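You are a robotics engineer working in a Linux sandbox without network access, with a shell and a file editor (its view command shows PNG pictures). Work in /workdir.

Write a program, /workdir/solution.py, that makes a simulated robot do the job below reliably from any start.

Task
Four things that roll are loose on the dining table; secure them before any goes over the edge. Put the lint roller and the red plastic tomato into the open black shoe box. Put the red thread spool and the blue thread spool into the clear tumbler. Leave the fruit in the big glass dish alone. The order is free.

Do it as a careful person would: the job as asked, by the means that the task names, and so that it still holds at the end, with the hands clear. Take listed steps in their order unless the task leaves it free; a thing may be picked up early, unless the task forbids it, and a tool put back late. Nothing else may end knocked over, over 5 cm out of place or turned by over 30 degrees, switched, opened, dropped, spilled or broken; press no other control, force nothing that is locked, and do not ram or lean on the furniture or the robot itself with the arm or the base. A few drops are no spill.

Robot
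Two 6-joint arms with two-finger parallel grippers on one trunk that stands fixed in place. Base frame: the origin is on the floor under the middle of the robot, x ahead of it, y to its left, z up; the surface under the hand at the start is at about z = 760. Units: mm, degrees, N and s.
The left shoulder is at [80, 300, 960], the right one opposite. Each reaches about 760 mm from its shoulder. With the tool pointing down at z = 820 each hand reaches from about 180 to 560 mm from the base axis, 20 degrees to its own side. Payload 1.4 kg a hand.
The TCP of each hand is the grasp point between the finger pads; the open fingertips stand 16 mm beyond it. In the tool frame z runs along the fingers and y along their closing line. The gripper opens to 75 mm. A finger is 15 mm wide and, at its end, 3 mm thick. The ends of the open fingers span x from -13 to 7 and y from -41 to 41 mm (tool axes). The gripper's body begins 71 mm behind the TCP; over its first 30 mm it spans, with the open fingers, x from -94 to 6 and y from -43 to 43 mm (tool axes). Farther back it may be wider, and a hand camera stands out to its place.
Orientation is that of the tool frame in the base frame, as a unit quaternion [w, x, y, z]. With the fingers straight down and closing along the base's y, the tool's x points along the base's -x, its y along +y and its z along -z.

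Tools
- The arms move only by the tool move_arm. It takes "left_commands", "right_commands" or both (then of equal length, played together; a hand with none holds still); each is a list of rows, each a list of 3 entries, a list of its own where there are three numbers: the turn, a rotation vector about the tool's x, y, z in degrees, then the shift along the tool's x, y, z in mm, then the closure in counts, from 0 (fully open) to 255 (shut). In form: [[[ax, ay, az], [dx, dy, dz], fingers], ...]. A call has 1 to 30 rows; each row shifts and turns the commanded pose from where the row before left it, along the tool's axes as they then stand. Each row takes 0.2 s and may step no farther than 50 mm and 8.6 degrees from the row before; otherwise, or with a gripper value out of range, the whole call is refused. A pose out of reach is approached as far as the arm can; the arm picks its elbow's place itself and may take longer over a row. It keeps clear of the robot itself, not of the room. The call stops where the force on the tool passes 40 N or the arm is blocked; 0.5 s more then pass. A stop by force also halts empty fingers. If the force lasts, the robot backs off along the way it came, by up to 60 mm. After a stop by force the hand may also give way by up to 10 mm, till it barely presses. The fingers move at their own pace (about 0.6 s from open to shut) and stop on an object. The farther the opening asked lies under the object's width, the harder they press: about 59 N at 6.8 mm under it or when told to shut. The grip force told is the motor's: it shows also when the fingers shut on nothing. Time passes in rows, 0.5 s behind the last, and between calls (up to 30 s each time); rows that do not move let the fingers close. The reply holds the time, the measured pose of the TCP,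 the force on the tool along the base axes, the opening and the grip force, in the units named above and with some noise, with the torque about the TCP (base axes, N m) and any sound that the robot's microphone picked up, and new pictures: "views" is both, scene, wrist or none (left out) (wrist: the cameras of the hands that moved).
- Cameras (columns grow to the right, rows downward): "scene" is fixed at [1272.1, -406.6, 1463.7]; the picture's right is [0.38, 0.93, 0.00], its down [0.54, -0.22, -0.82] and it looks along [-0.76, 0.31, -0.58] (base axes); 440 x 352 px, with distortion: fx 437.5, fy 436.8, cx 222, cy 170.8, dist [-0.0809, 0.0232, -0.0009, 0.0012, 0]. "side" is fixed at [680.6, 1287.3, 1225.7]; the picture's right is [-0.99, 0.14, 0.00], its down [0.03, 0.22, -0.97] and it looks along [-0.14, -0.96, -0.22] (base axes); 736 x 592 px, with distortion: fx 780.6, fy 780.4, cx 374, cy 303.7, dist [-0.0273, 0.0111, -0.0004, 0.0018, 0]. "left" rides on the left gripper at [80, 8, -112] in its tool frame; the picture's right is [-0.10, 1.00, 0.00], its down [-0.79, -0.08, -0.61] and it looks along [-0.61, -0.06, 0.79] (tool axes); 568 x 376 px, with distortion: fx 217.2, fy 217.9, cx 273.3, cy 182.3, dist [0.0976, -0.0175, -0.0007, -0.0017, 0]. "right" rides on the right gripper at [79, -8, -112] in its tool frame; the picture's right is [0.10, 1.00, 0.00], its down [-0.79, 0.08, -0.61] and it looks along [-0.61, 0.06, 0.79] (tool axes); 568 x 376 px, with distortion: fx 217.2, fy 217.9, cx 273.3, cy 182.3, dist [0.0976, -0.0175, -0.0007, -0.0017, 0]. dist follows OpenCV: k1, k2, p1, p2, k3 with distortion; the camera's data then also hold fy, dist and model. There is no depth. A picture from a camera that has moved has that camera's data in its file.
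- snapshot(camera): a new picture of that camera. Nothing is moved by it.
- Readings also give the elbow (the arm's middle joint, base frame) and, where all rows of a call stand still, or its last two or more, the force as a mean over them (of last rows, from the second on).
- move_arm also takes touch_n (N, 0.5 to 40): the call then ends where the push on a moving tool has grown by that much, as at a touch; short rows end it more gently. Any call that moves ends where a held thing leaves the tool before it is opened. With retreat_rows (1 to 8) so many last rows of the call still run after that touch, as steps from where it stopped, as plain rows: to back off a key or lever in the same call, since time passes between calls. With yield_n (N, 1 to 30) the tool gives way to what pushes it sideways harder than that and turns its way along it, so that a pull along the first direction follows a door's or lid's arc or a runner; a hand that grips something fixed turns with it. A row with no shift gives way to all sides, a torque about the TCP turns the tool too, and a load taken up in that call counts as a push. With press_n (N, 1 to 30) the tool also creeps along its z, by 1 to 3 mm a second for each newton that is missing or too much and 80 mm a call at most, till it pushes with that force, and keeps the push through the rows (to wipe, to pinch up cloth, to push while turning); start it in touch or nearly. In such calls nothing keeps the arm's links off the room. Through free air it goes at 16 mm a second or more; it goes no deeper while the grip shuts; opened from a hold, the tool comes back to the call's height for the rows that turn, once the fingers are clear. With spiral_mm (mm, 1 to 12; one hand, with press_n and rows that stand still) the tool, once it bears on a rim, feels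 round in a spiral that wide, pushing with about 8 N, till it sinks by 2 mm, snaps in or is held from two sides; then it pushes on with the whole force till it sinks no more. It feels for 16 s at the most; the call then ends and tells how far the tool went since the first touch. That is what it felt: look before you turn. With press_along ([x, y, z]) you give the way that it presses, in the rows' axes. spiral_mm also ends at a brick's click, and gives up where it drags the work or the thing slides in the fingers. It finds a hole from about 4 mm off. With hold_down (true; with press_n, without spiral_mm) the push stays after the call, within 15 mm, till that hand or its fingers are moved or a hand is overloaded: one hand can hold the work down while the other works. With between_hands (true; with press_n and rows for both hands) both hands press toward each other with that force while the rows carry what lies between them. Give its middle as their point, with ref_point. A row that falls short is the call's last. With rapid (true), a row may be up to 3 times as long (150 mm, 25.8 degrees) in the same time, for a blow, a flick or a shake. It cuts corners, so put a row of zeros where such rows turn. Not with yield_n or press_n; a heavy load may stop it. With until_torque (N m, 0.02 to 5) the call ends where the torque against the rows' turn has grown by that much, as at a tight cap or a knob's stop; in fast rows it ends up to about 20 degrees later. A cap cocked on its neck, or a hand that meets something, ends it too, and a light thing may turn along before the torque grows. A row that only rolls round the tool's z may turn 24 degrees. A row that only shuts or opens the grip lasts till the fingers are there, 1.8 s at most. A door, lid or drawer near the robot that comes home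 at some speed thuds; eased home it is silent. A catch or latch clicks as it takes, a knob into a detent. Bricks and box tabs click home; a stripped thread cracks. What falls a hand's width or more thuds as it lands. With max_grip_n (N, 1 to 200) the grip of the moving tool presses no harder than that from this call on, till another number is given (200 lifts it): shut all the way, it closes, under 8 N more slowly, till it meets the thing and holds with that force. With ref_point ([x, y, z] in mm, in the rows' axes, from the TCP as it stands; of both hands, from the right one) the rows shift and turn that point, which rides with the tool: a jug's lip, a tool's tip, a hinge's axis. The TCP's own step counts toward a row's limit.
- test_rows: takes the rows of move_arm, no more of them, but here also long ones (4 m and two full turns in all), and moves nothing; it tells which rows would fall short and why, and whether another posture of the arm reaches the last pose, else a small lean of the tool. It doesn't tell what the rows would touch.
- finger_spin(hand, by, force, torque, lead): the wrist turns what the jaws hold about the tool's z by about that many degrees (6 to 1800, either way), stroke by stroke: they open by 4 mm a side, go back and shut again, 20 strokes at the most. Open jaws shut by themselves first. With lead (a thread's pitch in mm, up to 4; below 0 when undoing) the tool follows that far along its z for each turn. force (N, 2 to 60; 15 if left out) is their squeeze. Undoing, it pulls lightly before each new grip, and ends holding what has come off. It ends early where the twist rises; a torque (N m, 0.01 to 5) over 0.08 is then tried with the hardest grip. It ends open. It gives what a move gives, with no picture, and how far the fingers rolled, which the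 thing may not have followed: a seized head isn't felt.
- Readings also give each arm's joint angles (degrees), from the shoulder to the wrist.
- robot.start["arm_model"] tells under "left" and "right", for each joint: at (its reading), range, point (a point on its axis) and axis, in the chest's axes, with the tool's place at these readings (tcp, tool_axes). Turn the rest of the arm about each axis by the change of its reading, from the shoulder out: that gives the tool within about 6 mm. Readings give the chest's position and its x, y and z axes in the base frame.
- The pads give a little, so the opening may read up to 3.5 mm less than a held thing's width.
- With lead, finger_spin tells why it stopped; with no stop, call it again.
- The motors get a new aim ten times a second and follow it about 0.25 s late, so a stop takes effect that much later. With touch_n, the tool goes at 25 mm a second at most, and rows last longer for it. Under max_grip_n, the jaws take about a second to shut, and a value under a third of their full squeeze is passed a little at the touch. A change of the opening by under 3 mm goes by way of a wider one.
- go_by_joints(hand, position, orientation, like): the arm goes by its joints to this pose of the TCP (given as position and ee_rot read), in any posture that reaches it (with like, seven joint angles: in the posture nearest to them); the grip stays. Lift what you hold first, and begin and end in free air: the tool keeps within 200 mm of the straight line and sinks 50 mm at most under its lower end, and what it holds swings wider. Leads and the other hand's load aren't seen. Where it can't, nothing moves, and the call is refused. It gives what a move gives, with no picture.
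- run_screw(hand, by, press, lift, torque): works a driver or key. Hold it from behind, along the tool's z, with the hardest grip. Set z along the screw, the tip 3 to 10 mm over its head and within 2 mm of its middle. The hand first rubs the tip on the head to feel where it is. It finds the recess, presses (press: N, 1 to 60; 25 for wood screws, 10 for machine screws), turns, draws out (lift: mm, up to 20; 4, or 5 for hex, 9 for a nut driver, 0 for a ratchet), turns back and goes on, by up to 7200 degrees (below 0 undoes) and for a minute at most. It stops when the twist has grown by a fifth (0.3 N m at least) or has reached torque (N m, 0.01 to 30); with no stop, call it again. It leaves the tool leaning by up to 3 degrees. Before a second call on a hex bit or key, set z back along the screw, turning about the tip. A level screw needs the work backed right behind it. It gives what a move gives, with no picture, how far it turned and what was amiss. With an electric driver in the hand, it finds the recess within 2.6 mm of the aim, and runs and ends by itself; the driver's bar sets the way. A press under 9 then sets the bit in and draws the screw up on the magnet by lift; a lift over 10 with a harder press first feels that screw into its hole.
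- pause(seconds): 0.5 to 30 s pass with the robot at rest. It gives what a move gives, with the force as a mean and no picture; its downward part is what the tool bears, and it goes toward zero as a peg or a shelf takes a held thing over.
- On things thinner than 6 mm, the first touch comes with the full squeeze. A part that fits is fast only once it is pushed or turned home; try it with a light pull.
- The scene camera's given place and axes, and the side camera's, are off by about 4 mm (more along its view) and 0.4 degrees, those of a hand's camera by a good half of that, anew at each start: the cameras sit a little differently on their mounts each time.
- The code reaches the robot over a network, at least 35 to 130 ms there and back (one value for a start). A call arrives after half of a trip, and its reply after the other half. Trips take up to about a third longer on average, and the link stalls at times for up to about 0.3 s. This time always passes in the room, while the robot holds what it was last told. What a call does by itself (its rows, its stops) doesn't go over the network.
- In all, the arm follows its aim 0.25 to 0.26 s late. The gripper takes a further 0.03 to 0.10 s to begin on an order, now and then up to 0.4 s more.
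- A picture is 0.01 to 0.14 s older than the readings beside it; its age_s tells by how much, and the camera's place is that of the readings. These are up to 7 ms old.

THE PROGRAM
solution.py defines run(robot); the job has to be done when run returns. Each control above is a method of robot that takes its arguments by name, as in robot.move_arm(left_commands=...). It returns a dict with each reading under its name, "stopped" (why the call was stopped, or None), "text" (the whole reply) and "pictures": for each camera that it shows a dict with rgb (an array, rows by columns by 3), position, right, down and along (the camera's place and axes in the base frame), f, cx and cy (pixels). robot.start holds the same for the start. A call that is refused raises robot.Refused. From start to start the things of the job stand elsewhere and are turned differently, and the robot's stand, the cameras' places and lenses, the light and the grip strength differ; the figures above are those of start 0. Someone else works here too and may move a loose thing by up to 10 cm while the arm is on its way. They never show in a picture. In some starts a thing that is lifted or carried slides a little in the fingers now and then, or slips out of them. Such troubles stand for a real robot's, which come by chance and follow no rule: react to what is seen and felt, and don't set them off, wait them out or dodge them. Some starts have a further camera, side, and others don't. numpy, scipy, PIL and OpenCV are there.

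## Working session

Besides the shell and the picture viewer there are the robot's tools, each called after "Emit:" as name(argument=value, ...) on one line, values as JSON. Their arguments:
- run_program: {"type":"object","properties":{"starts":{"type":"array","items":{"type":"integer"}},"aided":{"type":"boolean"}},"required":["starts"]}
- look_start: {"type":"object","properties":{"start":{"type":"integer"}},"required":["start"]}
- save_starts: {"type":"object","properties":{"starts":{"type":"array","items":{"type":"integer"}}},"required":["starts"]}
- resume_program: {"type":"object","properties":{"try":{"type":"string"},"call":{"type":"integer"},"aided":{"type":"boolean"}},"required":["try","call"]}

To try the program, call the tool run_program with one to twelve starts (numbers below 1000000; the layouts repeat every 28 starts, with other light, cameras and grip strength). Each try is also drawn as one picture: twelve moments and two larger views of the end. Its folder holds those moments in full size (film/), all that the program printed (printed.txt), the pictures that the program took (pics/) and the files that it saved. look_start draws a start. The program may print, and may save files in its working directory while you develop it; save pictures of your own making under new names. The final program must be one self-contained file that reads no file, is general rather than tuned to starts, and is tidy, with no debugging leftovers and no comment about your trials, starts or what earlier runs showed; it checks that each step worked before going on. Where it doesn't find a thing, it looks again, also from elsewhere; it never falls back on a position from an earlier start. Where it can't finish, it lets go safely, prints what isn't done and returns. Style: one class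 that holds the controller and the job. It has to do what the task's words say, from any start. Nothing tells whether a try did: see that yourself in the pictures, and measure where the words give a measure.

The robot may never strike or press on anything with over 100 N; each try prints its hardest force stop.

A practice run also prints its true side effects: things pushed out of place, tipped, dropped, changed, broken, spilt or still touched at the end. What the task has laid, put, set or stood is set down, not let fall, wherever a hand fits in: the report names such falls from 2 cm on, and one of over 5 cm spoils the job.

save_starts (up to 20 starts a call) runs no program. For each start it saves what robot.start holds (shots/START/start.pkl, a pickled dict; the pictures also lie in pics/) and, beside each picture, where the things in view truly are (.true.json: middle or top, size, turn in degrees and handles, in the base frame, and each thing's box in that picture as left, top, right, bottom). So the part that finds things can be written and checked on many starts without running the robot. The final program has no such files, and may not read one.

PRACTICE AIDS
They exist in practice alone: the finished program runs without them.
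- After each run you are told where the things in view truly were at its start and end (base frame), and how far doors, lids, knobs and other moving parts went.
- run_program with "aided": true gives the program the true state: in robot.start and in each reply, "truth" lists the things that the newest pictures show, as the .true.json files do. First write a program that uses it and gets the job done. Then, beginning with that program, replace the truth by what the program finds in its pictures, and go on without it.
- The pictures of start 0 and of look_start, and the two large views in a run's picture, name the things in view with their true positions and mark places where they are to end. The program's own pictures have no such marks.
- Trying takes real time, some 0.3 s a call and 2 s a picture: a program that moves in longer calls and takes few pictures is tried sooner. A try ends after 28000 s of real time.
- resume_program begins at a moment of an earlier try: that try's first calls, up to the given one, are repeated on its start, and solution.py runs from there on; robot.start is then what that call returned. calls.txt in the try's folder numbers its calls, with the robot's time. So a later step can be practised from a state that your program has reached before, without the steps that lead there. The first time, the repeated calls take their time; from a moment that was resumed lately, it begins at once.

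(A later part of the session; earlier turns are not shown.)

```bash
cd /workdir; ls; ls dev; wc -l src/*.py; cat src/a_head.py
```

```text
dev
pics
runs
shots
solution.py
src
start0
an.py
base.py
base2.py
build.sh
col.py
dbg.py
e1.py
e2.py
e3.py
ed.py
events.txt
fit0.py
fixedfits.pkl
geo.py
h1.py
hs.py
kin0.py
ksim.py
lay.py
lf0.py
lf1.py
lf2.py
lf3.py
lf4.py
lf5.py
lf6.py
lf7.py
log.pkl
m1.png
m2.png
m_left.png
m_right.png
mk.sh
mkdbg.sh
mont.py
o1.txt
o2.txt
p1.py
p2.py
p3.py
p3_0.txt
p3_38.txt
p4.py
plot.py
prog.py
rf.pkl
rj.py
rp.py
sag.py
show.py
sp.py
summ.py
t1.py
t2.py
t3.py
t4.py
t5.py
t6.py
tmp.py
tomato.npz
v1.py
v2.py
v3.py
v4.py
v5.py
v6.py
v7.py
vt.py
  351 src/a_head.py
  516 src/b_vision.py
  488 src/c_plan.py
  408 src/d_job.py
 1763 total
"""Put the lint roller and the tomato into the shoe box and both spools into the tumbler.

Things are found by fitting their outlines to the pictures. One Kalman filter holds their
places together with the errors of the cameras and of the arms' joint readings. Grasps, places
and paths are searched against a sphere model of the arm, and every step is checked by sight
or by the grip before the next one. Units are mm and degrees; a pose is a 4 x 4 matrix.
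"""
from contextlib import contextmanager
from functools import partial
from types import SimpleNamespace

import cv2
import numpy as np
from scipy.spatial.transform import Rotation

TABLE = 760.0
HOME_OF = {"lint roller": "shoe box", "tomato": "shoe box",
           "red spool": "tumbler", "blue spool": "tumbler"}
THINGS = ("shoe box", "tumbler", *HOME_OF)
WORK_AREA = np.array([[300.0, -540.0], [900.0, 580.0]])
BOX = np.array([155.5, 95.5, 116.0])
TUMBLER_RADIUS, TUMBLER_HEIGHT = 38.2, 91.5
TOMATO_RADIUS, TOMATO_MIDDLE = 34.8, np.array([-9.0, -21, 6])
FLOOR = {"shoe box": 2.0, "tumbler": 11.5}

SHOULDER = {"left": np.array([60.0, 300.0, 960.0]), "right": np.array([60.0, -300.0, 960.0])}
SHOULDER_OFFSET, ELBOW_STRAIGHT = 20.0, 13.76
LINKS = np.array([264.0, 252.3, 73.8])
WRIST_TO_TCP = np.array([43.6, 0.0, 166.6])
JOINT_RANGE = np.array([[-100, -60, 36, -84, -80, -112], [100, 105, 160, 84, 80, 112]], float)
JOINT_LAG = np.array([0.23, 0.8, 0.45, 0.33, 0.3, 0.26])
JOINT_GIVE = np.array([0.0, 0.05, 0.065, 0.27, 0.27, 0.27])
STRAIGHTEST_ELBOW = 31.0
FULL_OPENING = 75.0
OTHER = {"left": "right", "right": "left"}
PARKED = {"left": np.array([22.0, 0, 92, 72, 0, 0]), "right": np.array([-8.0, 0, 92, 72, 0, 0])}
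FAST, CARRY, SLOW = 40.0, 30.0, 14.0
SLIDE_COST, GOOD_COST, POOR_COST, WORST_COST = 5.0, 12.0, 16.0, 75.0
MOST_TRIES, MOST_SLIDES, MOST_STEPS = 12, 3, 60
EASY_REACH, FARTHEST_SLIDE, WALL_OPENING = 490.0, 70.0, 44.0

# Standard deviations: joint offsets that last, those that come and go, and camera mounts.
OFFSET_SD = np.array([0.8, 0.8, 1.0, 2.0, 2.0, 3.0])
PLAY_SD = np.array([0.15, 0.25, 0.3, 0.4, 0.4, 0.4])
MOUNT_SD = {"scene": [4, 4, 7, 0.4, 0.4, 0.4], "left": [1.5, 1.5, 2, 0.3, 0.3, 0.3],
            "right": [1.5, 1.5, 2, 0.3, 0.3, 0.3]}

UNKNOWN_SD = np.array([40, 40, 1.5, 0.5, 0.5, 25])
LOOSE_SD = np.array([30, 30, 12, 20, 20, 25])
NUDGED_SD = np.array([3, 3, 0.3, 0.1, 0.1, 1])
SLIDE_SD = np.array([4, 1, 4, 1.5, 6, 1.5])

X_AXIS, Y_AXIS, Z_AXIS = np.eye(3)
DARK, STEP, RED, BLUE, LINE, GREY = range(6)


def unit(v):
    return v / np.maximum(np.linalg.norm(v, axis=-1, keepdims=True), 1e-9)


def dot(a, b):
    return np.einsum("...i,...i->...", a, b)


def turn(axis, degrees):
    """Poses that only turn about the axis with that number."""
    angle = np.radians(degrees)
    i, j = (axis + 1) % 3, (axis + 2) % 3
    pose = np.tile(np.eye(4), np.shape(angle) + (1, 1))
    pose[..., i, i] = pose[..., j, j] = np.cos(angle)
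    pose[..., j, i] = np.sin(angle)
    pose[..., i, j] = -pose[..., j, i]
    return pose


def shift(offset):
    pose = np.tile(np.eye(4), np.shape(offset)[:-1] + (1, 1))
    pose[..., :3, 3] = offset
    return pose


def inverse(pose):
    return np.linalg.inv(pose)


def origin(pose):
    return pose[..., :3, 3]


def apply(pose, points):
    return points @ np.swapaxes(pose[..., :3, :3], -1, -2) + pose[..., None, :3, 3]


def nudge(pose, twist):
    """The pose shifted by twist[:3] and turned about its own origin by twist[3:]."""
    rotation = Rotation.from_rotvec(twist[..., 3:].reshape(-1, 3), degrees=True).as_matrix()
    result = shift(origin(pose) + twist[..., :3])
    result[..., :3, :3] = rotation.reshape(twist.shape[:-1] + (3, 3)) @ pose[..., :3, :3]
    return result


def difference(pose, start):
    """The twist that nudges start to pose."""
    rotation = pose[..., :3, :3] @ np.swapaxes(start[..., :3, :3], -1, -2)
    vector = Rotation.from_matrix(rotation.reshape(-1, 3, 3)).as_rotvec(degrees=True)
    return np.concatenate([origin(pose) - origin(start), vector.reshape(rotation.shape[:-1])], -1)


FINGERS_DOWN = turn(1, 180.0)


def forward(hand, q):
    """The tool's pose, and the places of elbow, wrist pitch joint and wrist, at joints q."""
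    slope = 90 - np.cumsum(q[..., 1:4], -1) + [0, ELBOW_STRAIGHT, 0]
    out = SHOULDER_OFFSET + np.cumsum(LINKS * np.cos(np.radians(slope)), -1)
    up = np.cumsum(LINKS * np.sin(np.radians(slope)), -1)
    base = shift(SHOULDER[hand]) @ turn(2, q[..., 0])
    joints = np.stack([out, 0 * out, up], -1)
    wrist = base @ shift(joints[..., 2, :]) @ turn(1, -90 - slope[..., 2]) @ turn(0, q[..., 4])
    return wrist @ FINGERS_DOWN @ turn(2, q[..., 5]) @ shift(WRIST_TO_TCP), apply(base, joints)


def joints_for(hand, tool):
    """Joints for a tool pose; out of reach, the elbow's angle goes on falling below straight."""
    wrist = origin(tool @ shift(-WRIST_TO_TCP)) - SHOULDER[hand]
    heading = np.degrees(np.arctan2(wrist[..., 1], wrist[..., 0]))
    local = turn(2, -heading) @ tool
    slope = np.arctan2(local[..., 0, 2], -local[..., 2, 2]) - np.pi / 2
    lean = np.degrees(np.arcsin(np.clip(local[..., 1, 2], -1, 1)))
    out = np.hypot(wrist[..., 0], wrist[..., 1]) - SHOULDER_OFFSET - LINKS[2] * np.cos(slope)
    up = wrist[..., 2] - LINKS[2] * np.sin(slope)
    cosine = (out ** 2 + up ** 2 - LINKS[0] ** 2 - LINKS[1] ** 2) / (2 * LINKS[0] * LINKS[1])
    bend = np.arccos(np.clip(cosine, -1, 1))
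    raised = np.arctan2(up, out) + np.arctan2(LINKS[1] * np.sin(bend),
                                              LINKS[0] + LINKS[1] * np.cos(bend))
    shoulder, slope = 90 - np.degrees(raised), np.degrees(slope)
    elbow = np.degrees(bend) + ELBOW_STRAIGHT
    roll = FINGERS_DOWN @ turn(0, -lean) @ turn(1, 90 + slope) @ local
    return np.stack([heading, shoulder, elbow - 100 * np.maximum(cosine - 1, 0),
                     90 - slope - shoulder - elbow, lean,
                     np.degrees(np.arctan2(roll[..., 1, 0], roll[..., 0, 0]))], -1)


def edge(points, tangent, outward, kind, faces=0.0, also_faces=0.0):
    """Rows for a sharp edge that shows while both given normals face the eye."""
    columns = [points, tangent, outward, faces, also_faces, kind]
    return np.stack([np.broadcast_to(c, points.shape) for c in columns], 1)


def straight_edge(start, end, count, *rest):
    fractions = (np.arange(count)[:, None] + 0.5) / count
    return edge(start + fractions * (end - start), unit(end - start), *rest)


def circle(count):
    angle = 2 * np.pi * np.arange(count) / count
    return np.stack([np.cos(angle), np.sin(angle), 0 * angle], 1)


def round_edge(z, radius, count, *rest):
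    return edge(circle(count) * radius + z * Z_AXIS, np.cross(Z_AXIS, circle(count)), *rest)


def flank(start, end, count, kind):
    """Rows of z, radius, slope and kind along a turned surface between two (z, radius) pairs."""
    span = np.subtract(end, start)
    return [[*(start + span * (i + 0.5) / count), span[1] / span[0], kind] for i in range(count)]


def box_outline():
    edges = []
    for side in range(4):
        out = turn(2, 90.0 * side)[:3, 0]
        along, top = np.cross(Z_AXIS, out), BOX[2] * Z_AXIS
        first, last = (out - along) * BOX, (out + along) * BOX
        count = 12 if side % 2 else 8
        edges += [straight_edge(first + top - out, last + top - out, count, Z_AXIS, DARK, out),
                  straight_edge(first + top, last + top, count, Z_AXIS, DARK, -out),
                  straight_edge(first, last, count, -Z_AXIS, DARK, out),
                  straight_edge(first, first + top, 5, -along, DARK, out, along),
                  straight_edge(last, last + top, 5, along, DARK, out, -along)]
    return SimpleNamespace(edges=np.vstack(edges), flanks=[], blur=0.004)


def tumbler_outline():
    rim = round_edge(TUMBLER_HEIGHT, TUMBLER_RADIUS, 40, circle(40), LINE)
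    return SimpleNamespace(edges=rim, flanks=[], blur=0.008)


def spool_outline(colour):
    edges = []
    for end in (1, -1):
        axis = end * Z_AXIS
        edges += [round_edge(17.5 * end, 13.8, 14, axis, DARK, circle(14), axis),
                  round_edge(16.0 * end, 12.4, 14, axis, colour, circle(14), -axis),
                  round_edge(21.5 * end, 3.0, 5, circle(5), DARK, axis)]
    return SimpleNamespace(edges=np.vstack(edges), blur=0.02,
                           flanks=flank((-14, 12.4), (11, 12.4), 7, colour))


def roller_outline():
    edges = []
    for end in (1, -1):
        axis = end * Z_AXIS
        edges += [round_edge(51 + 50 * end, 25, 18, axis, STEP, circle(18)),
                  round_edge(51 + 56 * end, 19.5, 10, circle(10), GREY, axis, -circle(10))]
    flanks = (flank((4, 25), (98, 25), 9, STEP) + flank((-60, 11), (-14, 9), 4, GREY)
              + flank((-98, 10.5), (-60, 11), 4, GREY) + flank((-108, 5), (-101, 10), 2, GREY))
    return SimpleNamespace(edges=np.vstack(edges), flanks=flanks, blur=0.012)


def finger_outline(opening):
    inner = np.array([[-1, -0.4, 13], [-8.4, -0.2, 8], [-16, 0, 0.5], [-25.4, 0, -13], [-30, 0, -21]])
    outer = np.array([[8, 2.4, 4], [8, 3.9, -6], [8, 6.5, -18], [8, 10.6, -28], [8, 16.2, -41]])
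    edges = []
    for side in (1, -1):
        for line, outward in ((inner, -side * Y_AXIS), (outer, side * Y_AXIS)):
            line = (line + Y_AXIS * opening / 2) * [1, side, 1]
            edges += [straight_edge(a, b, 2, outward, DARK) for a, b in zip(line, line[1:])]
        tip = np.array([[6, side * (opening / 2 + 1.2), 13.6]] * 4)
        edges.append(edge(tip, Y_AXIS, Z_AXIS, DARK))
    return SimpleNamespace(edges=np.vstack(edges), flanks=[], blur=0.003)


OUTLINES = {"shoe box": box_outline(), "tumbler": tumbler_outline(),
            "lint roller": roller_outline(), "tomato": SimpleNamespace(blur=0.03),
            "red spool": spool_outline(RED), "blue spool": spool_outline(BLUE)}


def outline_from(shape, eye, stride):
    """Points of a shape's outline for each eye, with outward normals, kinds and visibility."""
    eye = eye[:, None].astype(np.float32)
    if shape is OUTLINES["tomato"]:
        across = unit(np.cross(eye, [0.6, 0.8, 0.01]))
        ring = circle(32)[:, :1] * across + circle(32)[:, 1:2] * unit(np.cross(eye, across))
        sine = np.minimum(TOMATO_RADIUS / np.linalg.norm(eye, axis=-1, keepdims=True), 1)
        normal = ring * np.sqrt(1 - sine ** 2) + unit(eye) * sine
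        return normal * TOMATO_RADIUS, normal, np.full(32, RED), np.ones(normal.shape[:2], bool)
    edges = shape.edges[::stride].astype(np.float32)
    point, tangent, outward, faces, also_faces, kind = edges.swapaxes(0, 1)
    sight = eye - point
    normal = unit(np.cross(tangent, sight))
    normal *= np.sign(dot(normal, outward))[..., None]
    shows = (dot(sight, faces) >= 0) & (dot(sight, also_faces) >= 0)
    parts = [(point + 0 * sight, normal, kind[:, 0], shows)]
    for side in (1, -1) if shape.flanks else ():
        z, radius, slope, kind = np.float32(shape.flanks[::stride]).T
        cosine = (radius + slope * (eye[..., 2] - z)) / (np.hypot(eye[..., 0], eye[..., 1]) + 1e-6)
        angle = np.arctan2(eye[..., 1], eye[..., 0]) + side * np.arccos(np.clip(cosine, -1, 1))
        x, y = np.cos(angle), np.sin(angle)
        parts.append((np.stack([x * radius, y * radius, z + 0 * x], -1),
                      unit(np.stack([x, y, 0 * x - slope], -1)), kind, np.abs(cosine) < 1))
    point, normal, kind, shows = zip(*parts)
    return np.hstack(point), np.hstack(normal), np.hstack(kind).astype(int), np.hstack(shows)


def beads(start, end, count):
    """A row of spheres (x, y, z, radius)."""
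    return np.linspace(start, end, count)


# The tomato's leaves as it rests are flat ellipses, each a middle and two half axes; so many
# square centimetres of them must be seen to tell how it is turned.
LEAVES = np.array([[[-13, -52, 31], [-3, -19, 13], [10, -8, -9]],
                   [[-36, -27, 22], [-6, -9, 14], [9, -11, -3]],
                   [[-42, 21, -9], [0, 9, -12], [-10, 3, 2]]])
LEAF_POINTS = np.vstack([leaf[0] + np.vstack([[0, 0], 0.75 * circle(6)[:, :2]]) @ leaf[1:]
                         for leaf in LEAVES])
LEAF_AREAS = np.repeat(np.cross(LEAVES[:, 1], LEAVES[:, 2]), 7, 0) * np.pi / 700
LEAVES_SEEN = 8.0

BODIES = {"lint roller": np.vstack([beads((0, 0, 16, 25), (0, 0, 86, 25), 5),
                                    beads((0, 0, -98, 11), (0, 0, -12, 11), 7)]),
          "tomato": np.vstack([[0, 0, 0, TOMATO_RADIUS], np.insert(LEAF_POINTS, 3, 5, 1)]),
          "red spool": beads((0, 0, -9, 14), (0, 0, 9, 14), 3),
          "blue spool": beads((0, 0, -9, 14), (0, 0, 9, 14), 3)}

# How a thing can rest: its turn, the height of its origin, and the headings to be told apart.
UPRIGHT, LYING = np.eye(4), turn(1, 90.0)
SPOOL_RESTS = [(UPRIGHT, 21.5, [0]), (LYING, 14.0, np.arange(0, 180, 15))]
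RESTS = {"shoe box": [(UPRIGHT, 0.0, np.arange(0, 180, 4))], "tumbler": [(UPRIGHT, 0.0, [0])],
         "lint roller": [(LYING, 25.0, np.arange(0, 360, 6))], "tomato": [(UPRIGHT, 32.0, [0])],
         "red spool": SPOOL_RESTS, "blue spool": SPOOL_RESTS}

# For the search: its step, how many spots it tries, and the point that shows the thing's colour.
SEARCH = {"shoe box": (14, 400, (0, 0, BOX[2])), "tumbler": (4, 50000, (0, 0, TUMBLER_HEIGHT)),
          "lint roller": (6, 2500, (0, 0, -60)), "tomato": (4, 1500, (0, 0, 0)),
          "red spool": (4, 500, (0, 0, 0)), "blue spool": (4, 500, (0, 0, 0))}
# The merit of a fit that tells against a thing, confirms it, finds it anew, and ends a search.
MISSING, FAIR, FOUND, SURE = 0.35, 0.48, 0.6, 0.72

# For the grip: the readings that mean a hold, the openings on the way in and for letting go,
# and the weight.
SPOOL_GRIP = SimpleNamespace(least=21, most=33, before=56, after=36, weight=0.0)
GRIPS = {"lint roller": SimpleNamespace(least=43, most=54, before=75, after=66, weight=1.0),
         "tomato": SimpleNamespace(least=56, most=73.5, before=75, after=75, weight=0.25),
         "red spool": SPOOL_GRIP, "blue spool": SPOOL_GRIP}
PAD_CENTRE = np.array([-3.0, 0.0, 3.0])
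GRASP_STEP = np.array([20.0, 10, 8, 3, 12, 20, 6])
RELEASE_STEP = np.array([20.0, 10, 10, 18, 14, 10, 20, 20, 6, 15])
MOVE_STEP = np.append(GRASP_STEP, RELEASE_STEP)

FINGER = np.array([[5, 1.5, 13, 2], [-3, 1.5, 12, 2], [5, 2, 3, 2.5], [-11, 2, 3, 2.5],
                   [5, 2.5, -7, 3], [-19, 2.5, -7, 3], [4, 3.5, -18, 4], [-26, 3, -19, 3.5],
                   [2, 6, -30, 6.5], [-17, 5, -30, 5.5], [-33, 4, -31, 4.5], [0, 9, -43, 9],
                   [-22, 8, -45, 8], [-43, 5, -45, 6], [-2, 12, -57, 12], [-30, 11, -58, 11],
                   [-56, 7, -59, 8], [-76, 7, -68, 8]])
HAND = np.vstack([*(beads((-81, y, -84, 15), (-8, y, -84, 15), 4) for y in (-31, 0, 31)),
                  beads((-44, 0, -112, 31), (-44, 0, -167, 32), 3),
                  beads((0, 0, -121, 9), (60, 0, -121, 9), 5), beads((87, -8, -121, 16), (87, 8, -121, 16), 2)])


def hand_spheres(opening):
    finger = FINGER + [0, opening / 2, 0, 0]
    return np.vstack([finger, finger * [1, -1, 1, 1], HAND])


def crowding(gap):
    """The cost of passing an obstacle at this distance."""
    return (3 * (np.maximum(24 - gap, 0) / 24) ** 2 + 0.14 * np.maximum(10 - gap, 0) ** 2
            + 10 * np.maximum(3 - gap, 0))


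def strain(q):
    """The cost of joints near or beyond their limits."""
    room = np.minimum(q - JOINT_RANGE[0], JOINT_RANGE[1] - q)
    return (0.4 * (np.maximum(8 - room, 0) / 8) ** 2 + 3 * np.maximum(-room, 0)).sum(-1)


def between(stops, counts):
    """Points on the straight pieces between stops (last axis but one), so many to each piece."""
    weights = [np.eye(len(counts) + 1)[:1]]
    for i, count in enumerate(counts):
        weights.append(np.linspace(*np.eye(len(counts) + 1)[i:i + 2], count + 1)[1:])
    return np.vstack(weights) @ stops


def hand_blocks(opening):
    """Corners of the convex pieces of the gripper that its own camera sees."""
    finger = np.array([[8, 0, 16], [8, 3, 14], [-6, 0, 13], [-18, 0, -1], [-60, 0, -56],
                       [8, 0, -70], [8, 7, -18]]) + Y_AXIS * opening / 2
    root = np.array([[8, 0, -18], [8, 7, -18], [8, 21, -48], [10, 30, -60], [10, 27, -76],
                     [8, 0, -86], [-60, 0, -70]]) + Y_AXIS * opening / 2
    body = np.array([[x, y, z] for x in (-90, 0) for y in (-42, 42) for z in (-61, -125)])
    return [finger, finger * [1, -1, 1], root, root * [1, -1, 1], body]


class Hitch(Exception):
    """A step did not work out."""
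```

```bash
cd /workdir; cat src/b_vision.py
```

```text
class Job:
    """The controller and the job."""

    def __init__(self, robot):
        self.robot = robot
        self.reading = robot.start
        self.random = np.random.default_rng(0)
        self.white = {}
        self.place = {}
        self.last_known = {}
        self.tries = dict.fromkeys(THINGS, 0)
        self.finger_checks = dict.fromkeys(SHOULDER, 0)
        self.caution = dict.fromkeys(HOME_OF, 0.0)
        self.bad_sights = {name: [] for name in HOME_OF}
        self.box_stood = None
        self.slides = 0
        self.way_out = None
        self.held = None
        self.sightings = {name: [] for name in THINGS}
        self.leaves_seen = 0.0
        self.command = {hand: self.read_tool(hand) for hand in SHOULDER}
        self.mount = {hand: inverse(self.command[hand]) @ self.given_pose(robot.start["pictures"][hand])
                      for hand in SHOULDER}
        self.closure = dict.fromkeys(SHOULDER, 0)
        self.opening = dict.fromkeys(SHOULDER, FULL_OPENING)
        spreads = {**{name: np.ones(6) for name in THINGS}, **MOUNT_SD,
                   **{(hand, "offset"): OFFSET_SD for hand in SHOULDER},
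                   **{(hand, "play"): PLAY_SD for hand in SHOULDER}}
        self.slot = {key: slice(6 * i, 6 * i + 6) for i, key in enumerate(spreads)}
        self.covariance = np.diag(np.concatenate(list(spreads.values())) ** 2)
        self.state = np.zeros(len(self.covariance))

    # Estimates

    def read_tool(self, hand):
        w, x, y, z = self.reading[hand + "_ee_rot"]
        pose = shift(np.array(self.reading[hand + "_position"], float))
        pose[:3, :3] = Rotation.from_quat([x, y, z, w]).as_matrix()
        return pose

    def joint_error(self, hand, state):
        return state[..., self.slot[hand, "offset"]] + state[..., self.slot[hand, "play"]]

    def joints(self, hand):
        """The joints as they truly stand."""
        return joints_for(hand, self.read_tool(hand)) + self.joint_error(hand, self.state)

    def tool(self, hand):
        return forward(hand, self.joints(hand))[0]

    def eye(self, hand):
        return origin(self.tool(hand) @ self.mount[hand])

    def camera(self, view, state):
        pose = view.given @ nudge(np.eye(4), state[..., self.slot[view.name]])
        if view.name in SHOULDER:
            q = joints_for(view.name, view.tool) + self.joint_error(view.name, state)
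            pose = forward(view.name, q)[0] @ inverse(view.tool) @ pose
        return pose

    def let_play(self, hand, travel):
        """Forget part of a hand's passing error after it has moved that far."""
        slot, kept = self.slot[hand, "play"], np.exp(-travel / 250)
        self.state[slot] *= kept
        self.covariance[slot] *= kept
        self.covariance[:, slot] *= kept
        self.covariance[slot, slot] += np.diag(PLAY_SD ** 2) * (1 - kept ** 2)

    def put(self, name, pose, spread):
        """Begin a thing's estimate afresh; a container takes its contents along."""
        for content in self.contents(name):
            self.place[content] = shift(origin(pose - self.place[name])) @ self.place[content]
            self.loosen(content, LOOSE_SD)
        if name == "tomato":
            self.leaves_seen = 0.0
        slot = self.slot[name]
        self.place[name], self.sightings[name] = pose, []
        self.covariance[slot] = self.covariance[:, slot] = 0
        self.covariance[slot, slot] = np.diag(np.square(spread))

    def loosen(self, key, spread):
        """Trust an estimate less, as that of a thing that may have been nudged."""
        self.covariance[self.slot[key], self.slot[key]] += np.diag(np.square(spread))

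    def middle(self, name):
        return origin(self.place[name]) + {"shoe box": BOX[2], "tumbler": 70}.get(name, 0) * Z_AXIS

    def is_home(self, name):
        return (name in HOME_OF and name in self.place
                and self.contains(HOME_OF[name], self.place[name]))

    def contents(self, container):
        return [name for name, home in HOME_OF.items() if home == container and self.is_home(name)]

    def contains(self, container, pose):
        if container not in self.place:
            return False
        x, y, _ = np.abs(origin(inverse(self.place[container]) @ pose)).T
        if container == "tumbler":
            return np.hypot(x, y) < TUMBLER_RADIUS
        return (x < BOX[0]) & (y < BOX[1])

    def freedom(self, name, pose):
        """How far a thing that was newly found may be from a plain resting pose."""
        if name in HOME_OF and self.contains(HOME_OF[name], pose):
            return LOOSE_SD if HOME_OF[name] == "tumbler" else LOOSE_SD * [1, 1, 0.5, 0.3, 0.3, 1]
        return UNKNOWN_SD * [1, 1, 2 if name == "tomato" else 1, 1, 1, 1]

    def expect(self, view, name, pose):
        """The prior of a pose as this view shows it, and how it depends on the state."""
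        probes = np.eye(len(self.state)) * 0.01
        back = self.camera(view, self.state) @ inverse(self.camera(view, self.state + probes))
        own = probes[:, self.slot[name]] if name in THINGS else np.zeros((len(probes), 6))
        jacobian = difference(back @ nudge(pose, own), pose).T / 0.01
        if name not in THINGS:
            jacobian[:, :self.slot[view.name].start] = jacobian[:, self.slot[view.name].stop:] = 0
        return SimpleNamespace(pose=pose, jacobian=jacobian,
                               covariance=jacobian @ self.covariance @ jacobian.T)

    def fuse(self, prior, fit):
        gain = self.covariance @ prior.jacobian.T @ np.linalg.inv(fit.before)
        self.state += gain @ fit.change
        self.covariance -= gain @ (fit.before - fit.after) @ gain.T
        for name in self.place:
            self.place[name] = nudge(self.place[name], self.state[self.slot[name]])
        self.state[:6 * len(THINGS)] = 0

    # Pictures

    @staticmethod
    def given_pose(picture):
        pose = shift(np.array(picture["position"], float))
        axes = np.stack([picture["right"], picture["down"], picture["along"]], 1)
        pose[:3, :3] = Rotation.from_matrix(axes).as_matrix()
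        return pose

    def view_of(self, name, picture):
        """A picture made ready for measuring: balanced to the table, with the gripper masked."""
        view = SimpleNamespace(name=name, picture=picture, given=self.given_pose(picture),
                               f=picture["f"], free=np.zeros(picture["rgb"].shape[:2], np.uint8))
        view.free[3:-3, 3:-3] = 1
        if name in SHOULDER:
            view.tool = self.read_tool(name)
        view.pose = self.camera(view, self.state)
        for block in hand_blocks(self.reading[name + "_gripper_width"]) if name in SHOULDER else ():
            pixels = self.project(view, apply(self.tool(name), block))
            cv2.fillConvexPoly(view.free, cv2.convexHull(pixels.astype(np.int32)), 0)
        view.free = cv2.erode(view.free, np.ones((7, 7), np.uint8))
        rgb = cv2.GaussianBlur(picture["rgb"].astype(np.float32), (0, 0), 0.6)
        if name not in self.white:
            spots = self.grid(np.array([[400, -500], [850, 500]]), 10, TABLE)
            colours = self.sample(rgb, self.project(view, spots[self.in_picture(view, spots)]))
            bright = colours[colours.sum(1) >= np.median(colours.sum(1))]
            self.white[name] = np.median(bright, 0) + 1
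        r, g, b = np.moveaxis(rgb / self.white[name], -1, 0)
        view.light = (r + g + b) / 3
        view.red = r - g - 0.8 * np.maximum(g - b, 0)
        view.blue = b - r
        view.green = g - r
        view.features = np.dstack([view.light, view.red, view.blue])
        return view

    @staticmethod
    def grid(area, step, z):
        axes = [np.arange(low, high, step) for low, high in area.T]
        return np.stack(np.meshgrid(*axes, z), -1).reshape(-1, 3).astype(float)

    @staticmethod
    def project(view, points):
        pose, lens = view.pose.astype(np.float32), view.picture
        local = (points.astype(np.float32) - origin(pose)) @ pose[:3, :3]
        depth = np.maximum(local[..., 2], 1.0)
        x, y = local[..., 0] / depth, local[..., 1] / depth
        k1, k2, p1, p2, _ = np.float32(lens["dist"])
        r2 = np.minimum(x * x + y * y, 3 if view.name in SHOULDER else 1.5)
        scale = 1 + r2 * (k1 + k2 * r2) + np.clip(2 * p1 * y + 2 * p2 * x, -0.02, 0.02)
        return np.stack([lens["cx"] + lens["f"] * (x * scale + p2 * r2),
                         lens["cy"] + lens["fy"] * (y * scale + p1 * r2)], -1)

    @staticmethod
    def sample(image, pixels):
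        flat = pixels.reshape(-1, 2).astype(np.float32)
        rows = np.resize(flat, (len(flat) // 256 + 1, 256, 2))
        values = cv2.remap(image, rows, None, cv2.INTER_LINEAR, borderMode=cv2.BORDER_REPLICATE)
        values = values.reshape((-1,) + image.shape[2:])[:len(flat)]
        return values.reshape(pixels.shape[:-1] + image.shape[2:])

    def in_picture(self, view, points):
        ahead = (points - origin(view.pose)) @ view.pose[:3, 2] > 20
        return ahead & (self.sample(view.free, self.project(view, points)) > 0)

    @staticmethod
    def is_steep(view, points):
        """Whether the camera looks down on the points enough to tell their distance."""
        return unit(origin(view.pose) - points)[..., 2] > 0.27

    def behind_box(self, eye, points):
        """Whether a wall of the box stands between the eye and the points."""
        hidden = np.zeros((points - eye).shape[:-1], bool)
        if "shoe box" in self.place:
            box = self.place["shoe box"]
            points, eye = (points - origin(box)) @ box[:3, :3], (eye - origin(box)) @ box[:3, :3]
            sight = eye - points + 1e-6
            for axis in (0, 1):
                for wall in (BOX[axis], -BOX[axis]):
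                    part = (wall - points[..., axis]) / sight[..., axis]
                    across = points[..., 1 - axis] + part * sight[..., 1 - axis]
                    hidden |= ((part > 0) & (part < 1) & (np.abs(across) < BOX[1 - axis] + 3)
                               & (points[..., 2] + part * sight[..., 2] < BOX[2] + 3))
        return hidden

    @staticmethod
    def behind_spheres(eye, points, spheres):
        length = np.linalg.norm(eye - points, axis=-1)[..., None]
        sight = (eye - points) / length
        offset = spheres[:, :3] - points[..., None, :]
        along = dot(offset, sight[..., None, :])
        miss = dot(offset, offset) - along ** 2
        return ((miss < spheres[:, 3] ** 2) & (along > 3) & (along < length)).any(-1)

    @staticmethod
    def body(name, pose):
        return np.column_stack([apply(pose, BODIES[name][:, :3]), BODIES[name][:, 3]])

    def arm_spheres(self, hand, q, carried):
        """Centres and radii of the spheres of the forearm and of those that ride with the tool."""
        tool, joints = forward(hand, q)
        mix = np.array([[1, 0, 0], [0.8, 0.2, 0], [0.6, 0.4, 0], [0.4, 0.6, 0], [0.2, 0.8, 0],
                        [0, 1, 0], [0, 0.5, 0.5]])
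        centres = np.concatenate([apply(tool, carried[..., :3]), mix @ joints], -2)
        return centres, np.append(carried.reshape((-1,) + carried.shape[-2:])[0, :, 3], [36] * 7)

    def blockers(self, view, name):
        """Spheres of everything else that may hide a thing in this view."""
        spheres = [self.body(other, self.place[other]) + [0, 0, 0, 2] for other in HOME_OF
                   if other in self.place and other != name]
        for hand in SHOULDER:
            if hand != view.name:
                fingers = hand_spheres(self.opening[hand])
                centres, radii = self.arm_spheres(hand, self.joints(hand), fingers)
                spheres.append(np.column_stack([centres, radii + 10]))
        if self.held and self.held.name != name:
            pose = self.tool(self.held.hand) @ self.held.pose
            spheres.append(self.body(self.held.name, pose) + [0, 0, 0, 4])
        return np.vstack(spheres)

    def outline(self, view, name, poses, stride=1):
        """World points and normals of an outline at these poses, which show, and their share."""
        eye = origin(view.pose)
        shape = OUTLINES.get(name) or finger_outline(self.reading[view.name + "_gripper_width"])
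        local_eye = dot(np.swapaxes(poses[:, :3, :3], 1, 2), (eye - origin(poses))[:, None])
        points, normals, kinds, faces = outline_from(shape, local_eye, stride)
        poses = poses.astype(np.float32)
        points, normals = apply(poses, points), normals @ np.swapaxes(poses[:, :3, :3], 1, 2)
        shows = faces & self.in_picture(view, points) if name in THINGS else faces
        if name in THINGS[1:]:
            shows = shows & ~self.behind_box(eye.astype(np.float32), points)
        return points, normals, kinds, shows, faces

    def edge_strength(self, view, points, steps, kinds, count, gap):
        """Strength of the expected edges, 1 for a clear one, at up to count steps to each side."""
        start = self.project(view, points)
        stride = self.project(view, points + steps) - start
        offsets = np.arange(-count - gap, count + gap + 1, dtype=np.float32)[:, None]
        profile = self.sample(view.features, start[..., None, :] + offsets * stride[..., None, :])
        light, half = profile[..., 0], (gap + 1) // 2
        size, level = 2 * count + 1, light[..., gap:gap + 2 * count + 1].mean(-1)[..., None] + 0.1
        rise = (profile[..., gap + half:gap + half + size, :]
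                - profile[..., gap - half:gap - half + size, :])
        groove = np.minimum(light[..., :size], light[..., -size:]) - light[..., gap:gap + size]
        strengths = [rise[..., 0] / 0.13, np.abs(rise[..., 0]) / 0.09, -rise[..., 1] / 0.16,
                     -rise[..., 2] / 0.14, groove / 0.07,
                     np.maximum(rise[..., 0] - rise[..., 2], -2 * rise[..., 2]) / 0.15]
        return np.choose(kinds[:, None], strengths) / level

    def rate(self, view, name, poses, step):
        """A coarse mark for each pose: how much of its outline has an edge within two steps."""
        marks, stride = [], 3 if len(poses) > 2000 else 1
        for chunk in np.array_split(poses, len(poses) // 1000 + 1):
            points, normals, kinds, shows, faces = self.outline(view, name, chunk, stride)
            pixel = np.linalg.norm(origin(chunk) - origin(view.pose), axis=-1) / view.f
            steps = normals * np.maximum(step, 1.2 * pixel).astype(np.float32)[:, None, None]
            strength = self.edge_strength(view, points, steps, kinds, 1, 1).max(-1)
            total = (np.clip(strength, 0, 1.5) * shows).sum(1)
            marks.append(total / (0.7 * shows.sum(1) + 0.3 * faces.sum(1)))
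        return np.concatenate(marks)

    def fit(self, view, name, prior, pose):
        """Draw an outline from this pose onto the edges of the picture."""
        eye, blockers = origin(view.pose), self.blockers(view, name)
        sight = origin(pose) - eye
        blur = OUTLINES[name].blur if name in THINGS else 0.003
        before = prior.covariance + np.diag([0.3 + 1e-5 * sight @ sight] * 3
                                            + [(60 * blur) ** 2] * 3)
        before[:3, :3] += np.outer(sight, sight) * blur ** 2
        stiffness = np.linalg.inv(before)
        for count in (8, 6, 4, 3, 3):
            points, normals, kinds, shows, faces = self.outline(view, name, pose[None])
            shows = shows[0] & ~self.behind_spheres(eye, points[0], blockers)
            if name == "lint roller":
                roll = self.body(name, pose)[:5] - [0, 0, 0, 2]
                faces = faces & ~self.behind_spheres(eye, points[0], roll)
                shows &= faces[0]
            if shows.sum() < 8:
                return None
            points, normals, kinds = points[0, shows], normals[0, shows], kinds[shows]
            step = np.maximum(0.6 * np.linalg.norm(points - eye, axis=1) / view.f, 0.6)
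            strength = self.edge_strength(view, points, normals * step[:, None], kinds, count, 4)
            window = np.exp(-0.5 * (np.arange(-count, count + 1) / count) ** 2)
            peak = np.clip(np.argmax(strength * window, 1), 1, 2 * count - 1)
            left, top, right = (strength[np.arange(len(peak)), peak + i] for i in (-1, 0, 1))
            fine = np.clip(0.5 * (left - right) / np.minimum(left - 2 * top + right, -1e-6), -1, 1)
            offset = (peak - count + fine) * step
            tolerance = step + 25 * blur
            jacobian = np.hstack([normals, np.radians(np.cross(points - origin(pose), normals))])
            pull, move = stiffness @ difference(pose, prior.pose), np.zeros(6)
            for _ in range(4):
                miss = (offset - jacobian @ move) / tolerance
                weight = np.clip(top - 0.2, 0, 1) / (1 + (2 * miss / count) ** 2) ** 2
                weighted = jacobian.T * weight / tolerance ** 2
                after = np.linalg.inv(weighted @ jacobian + stiffness)
                move = after @ (weighted @ offset - pull)
            pose = nudge(pose, move)
        change = difference(pose, prior.pose)
        found = np.clip(top, 0, 1) * np.exp(-0.5 * (miss / 1.2) ** 2)
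        return SimpleNamespace(pose=pose, change=change, before=before, after=after,
                               quality=found.mean(), share=shows.sum() / faces.sum(),
                               surprise=change @ stiffness @ change)

    @staticmethod
    def merit(fit):
        return fit.quality * fit.share ** 0.3 - 0.004 * fit.surprise if fit else 0.0

    def leaders(self, view, name, poses, step, count):
        """The best rated of these poses that differ from each other."""
        for keep in (1500, 300) if len(poses) > 2000 else (300,):
            poses = poses[np.argsort(-self.rate(view, name, poses, step))[:keep]]
        chosen = []
        while len(poses) and len(chosen) < count:
            chosen.append(poses[0])
            apart = difference(poses, poses[0])
            poses = poses[np.linalg.norm(apart * [1, 1, 1, 0.5, 0.5, 0.5], axis=1) > 3 * step]
        return chosen

    def track(self, view, name, prior):
        """The best fit of a thing about where it is expected."""
        twists = self.random.multivariate_normal(np.zeros(6), 1.5 * prior.covariance, 400)
        starts = [prior.pose] + self.leaders(view, name, nudge(prior.pose, twists), 2.5, 3)
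        fits = [self.fit(view, name, prior, pose) for pose in starts]
        if self.held and self.held.name == name:
            return max(fits, key=lambda fit: fit.quality - 0.01 * fit.surprise if fit else 0)
        return max(fits, key=self.merit)

    @staticmethod
    def colour_cue(view, name):
        """A picture that is 1 or more where the thing may be."""
        size = max(3, int(36 * view.f / abs(view.pose[2, 3] - TABLE)) | 1)
        level, near = view.light + 0.1, np.ones((max(5, size // 2 | 1),) * 2, np.uint8)
        if name == "shoe box":
            return cv2.blur(-view.blue / level, (3 * size, 3 * size)) / 0.05
        if name == "tumbler":
            return 1 + level
        if name == "lint roller":
            hue = cv2.blur(view.blue / level, (3, 3))
            ground = cv2.morphologyEx(hue, cv2.MORPH_OPEN, np.ones((size, size), np.uint8))
            return (hue - ground) / 0.03 * (hue > -0.18) * (view.light > 0.16)
        colour = view.blue if name == "blue spool" else view.red
        least = 0.6 if name == "tomato" else 0.45 if view.name in SHOULDER else 0.22
        return cv2.dilate(colour / level, near) / least

    def roller_likeness(self, view, poses):
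        """From 0 to 1: a grey handle that is bluer than its ground, in line with a pale roll."""
        line = apply(poses, np.outer([-90, -70, -50, -30, 25, 50, 75], Z_AXIS))
        side = 21 * unit(np.cross(poses[:, None, :3, 2], line[:, :4] - origin(view.pose)))
        points = np.hstack([line, line[:, :4] + side, line[:, :4] - side])
        light, red, blue = np.moveaxis(self.sample(view.features, self.project(view, points)), 2, 0)
        hue = blue / (light + 0.1)
        bluer = hue[:, :4] - np.minimum(hue[:, 7:11], hue[:, 11:])
        handle = np.min([(light[:, :4] - 0.1) / 0.12, (bluer + 0.02) / 0.12,
                         (hue[:, :4] + 0.22) / 0.14], 0)
        roll = np.minimum((light - 0.26) / 0.14, 2 - np.hypot(hue, 2 * red) / 0.2)[:, 4:7]
        shows = self.in_picture(view, line) & ~self.behind_box(origin(view.pose), line)
        marks = np.clip(np.hstack([handle, roll]), 0, 1) * shows
        return np.sort(marks[:, :4], 1)[:, 1:].mean(1) * np.sort(marks[:, 4:], 1)[:, 1:].mean(1)

    def candidates(self, view, name, cue):
        """Resting poses within the area at which the picture has the thing's colour."""
        step, count, telling_point = SEARCH[name]
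        poses = []
        for rest, height, headings in RESTS[name]:
            spots = self.grid(WORK_AREA, step, TABLE + height)
            probes = spots + apply(rest, np.array([telling_point])) * Z_AXIS
            value = self.sample(cue, self.project(view, probes))
            value *= self.in_picture(view, probes) & self.is_steep(view, probes)
            order = np.argsort(-value)[:count]
            turns = turn(2, np.array(headings, float)) @ rest @ shift(-np.array(telling_point))
            poses.append((shift(probes[order[value[order] >= 1]])[:, None] @ turns))
        if HOME_OF.get(name) == "tumbler" and "tumbler" in self.place:
            twists = self.random.uniform([-20, -20, 24, -100, -100, 0], [20, 20, 80, 100, 100, 0],
                                         (6000, 6))
            inside = nudge(self.place["tumbler"], twists)
            poses.append(inside[self.sample(cue, self.project(view, origin(inside))) >= 1])
        poses = np.vstack([group.reshape(-1, 4, 4) for group in poses])
        if self.is_home(name):
            poses = poses[self.contains(HOME_OF[name], poses)]
        if name == "lint roller" and len(poses):
            poses = poses[self.roller_likeness(view, poses) > 0.3]
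        return poses

    def search(self, view, name):
        """The best fit of a thing anywhere in the area, and the resting pose that it came from."""
        cue = self.colour_cue(view, name)
        poses, best, start = self.candidates(view, name, cue), None, None
        for pose in self.leaders(view, name, poses, SEARCH[name][0] / 2, 10) if len(poses) else ():
            prior = self.expect(view, name, pose)
            prior.jacobian[:, self.slot[name]] = 0
            prior.covariance = (prior.jacobian @ self.covariance @ prior.jacobian.T
                                + np.diag(self.freedom(name, pose) ** 2))
            fit = self.fit(view, name, prior, pose)
            if fit and name == "lint roller":
                fit.quality *= min(1, 0.55 + self.roller_likeness(view, fit.pose[None])[0])
            if self.merit(fit) > self.merit(best) and fit.pose[0, 3] > WORK_AREA[0, 0]:
                best, start = fit, pose
        return best, start

    def observe(self, view, name, wanted):
        """Measure a thing in a view, and search for it if it is in doubt. Gives the fit."""
        fit = None
        if name in self.place and (name != "tumbler" or self.is_steep(view, self.middle(name))):
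            prior = self.expect(view, name, self.place[name])
            fit = self.track(view, name, prior)
        plain = fit and self.is_plain(view, name, fit) and not self.is_home(name)
        missing, reversible = plain and fit.quality < MISSING, plain and name == "lint roller"
        if (wanted or missing or reversible or not self.is_sure(name)) and self.merit(fit) < SURE:
            found, start = self.search(view, name)
            if self.merit(found) > max(FOUND, self.merit(fit) + 0.08):
                fit = fit and self.fit(view, name, prior, found.pose)
                if not fit or fit.surprise > 16 or fit.quality < found.quality - 0.1:
                    self.put(name, start, self.freedom(name, start))
                    prior = self.expect(view, name, start)
                    fit = self.fit(view, name, prior, found.pose)
        vague = fit and np.trace(prior.covariance[:3, :3]) > 16 ** 2 and not self.is_home(name)
        if self.merit(fit) < (FOUND if vague else FAIR) or fit.surprise > 25:
            if missing:
                self.sightings[name] = []
            return None
        self.fuse(prior, fit)
        view.pose = self.camera(view, self.state)
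        self.sightings[name].append(SimpleNamespace(eye=origin(view.pose),
                                                    plain=self.is_plain(view, name, fit)))
        if name == "tomato" and (view.name in SHOULDER or self.leaves_seen < LEAVES_SEEN):
            leafy = self.turned_to_leaves(view, fit.pose)
            self.place[name] = shift(origin(self.place[name] - leafy)) @ leafy
        return fit

    def is_plain(self, view, name, fit):
        """Whether a hand's camera has most of the thing in view, from near."""
        middle, least = self.middle(name), 0.4 if name == "shoe box" else 0.7
        return (view.name in SHOULDER and fit.share > least and self.is_steep(view, middle)
                and np.linalg.norm(middle - origin(view.pose)) < 480)

    def is_sure(self, name):
        """Whether the thing was seen at its place from two sides, and once in plain view."""
        sightings = self.sightings[name] if name in self.place else []
        return (any(sighting.plain for sighting in sightings)
                and np.ptp([sighting.eye for sighting in sightings], axis=0).max() > 40)

    def observe_fingers(self, view):
        """Calibrate a hand's camera against the fingers that it sees."""
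        prior = self.expect(view, "fingers", self.tool(view.name))
        fit = self.track(view, "fingers", prior)
        if self.merit(fit) > 0.5:
            self.fuse(prior, fit)
            view.pose = self.camera(view, self.state)

    def observe_held(self, view):
        """Measure how the held thing sits in the fingers, unless it is in the box's shade."""
        held, tool = self.held, self.tool(self.held.hand)
        pose = tool @ held.pose
        if self.contains("shoe box", pose) and pose[2, 3] < TABLE + BOX[2] + 25:
            return
        axes = difference(tool @ nudge(np.eye(4), np.diag(SLIDE_SD)) @ held.pose, pose)
        fit = self.track(view, held.name, SimpleNamespace(pose=pose, covariance=axes.T @ axes))
        if self.merit(fit) > FAIR:
            pose = self.turned_to_leaves(view, fit.pose) if held.name == "tomato" else fit.pose
            held.pose = inverse(tool) @ pose

    def turned_to_leaves(self, view, pose):
        """The tomato's pose, turned so that its leaves cover the green in the picture."""
        eye = origin(view.pose)
        green = np.clip(10 * view.green / (view.light + 0.05) + 1.2 - 2 * view.light, 0, 1)
        green = cv2.GaussianBlur(np.float32(green * (view.blue < 1.45 * view.green)), (0, 0),
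                                 2 * view.f / np.linalg.norm(eye - origin(pose)))
        blockers = np.vstack([self.blockers(view, "tomato"), self.body("tomato", pose)[:1]])

        def gains(poses):
            points = apply(poses, LEAF_POINTS)
            areas = LEAF_AREAS @ np.swapaxes(poses[:, :3, :3], 1, 2)
            areas = np.abs(dot(areas, unit(points - eye))) + 0.15
            shows = (self.in_picture(view, points) & ~self.behind_box(eye, points)
                     & ~self.behind_spheres(eye, points, blockers))
            return (areas * shows * (2 * self.sample(green, self.project(view, points)) - 1)).sum(1)

        def cost(twists, limits):
            poses = nudge(pose, twists)
            change = np.minimum((twists ** 2).sum(1) / 20 ** 2, min(self.leaves_seen, 6))
            tipped = np.minimum(60 * (1 - poses[:, 2, 2]), 0 if self.held else 3)
            return change + tipped - gains(poses)

        upright = turn(2, np.arange(0, 360, 8.0))
        anyhow = Rotation.random(2500, self.random).as_rotvec(degrees=True)
        seeds = np.vstack([np.zeros(3), difference(upright, pose)[:, 3:], anyhow])
        twists, _ = self.evolve(cost, np.hstack([0 * seeds, seeds]), np.repeat([0, 14], 3), 8)
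        poses = nudge(pose, twists[:1])
        self.leaves_seen = max(self.leaves_seen, gains(poses)[0])
        return poses[0]
```

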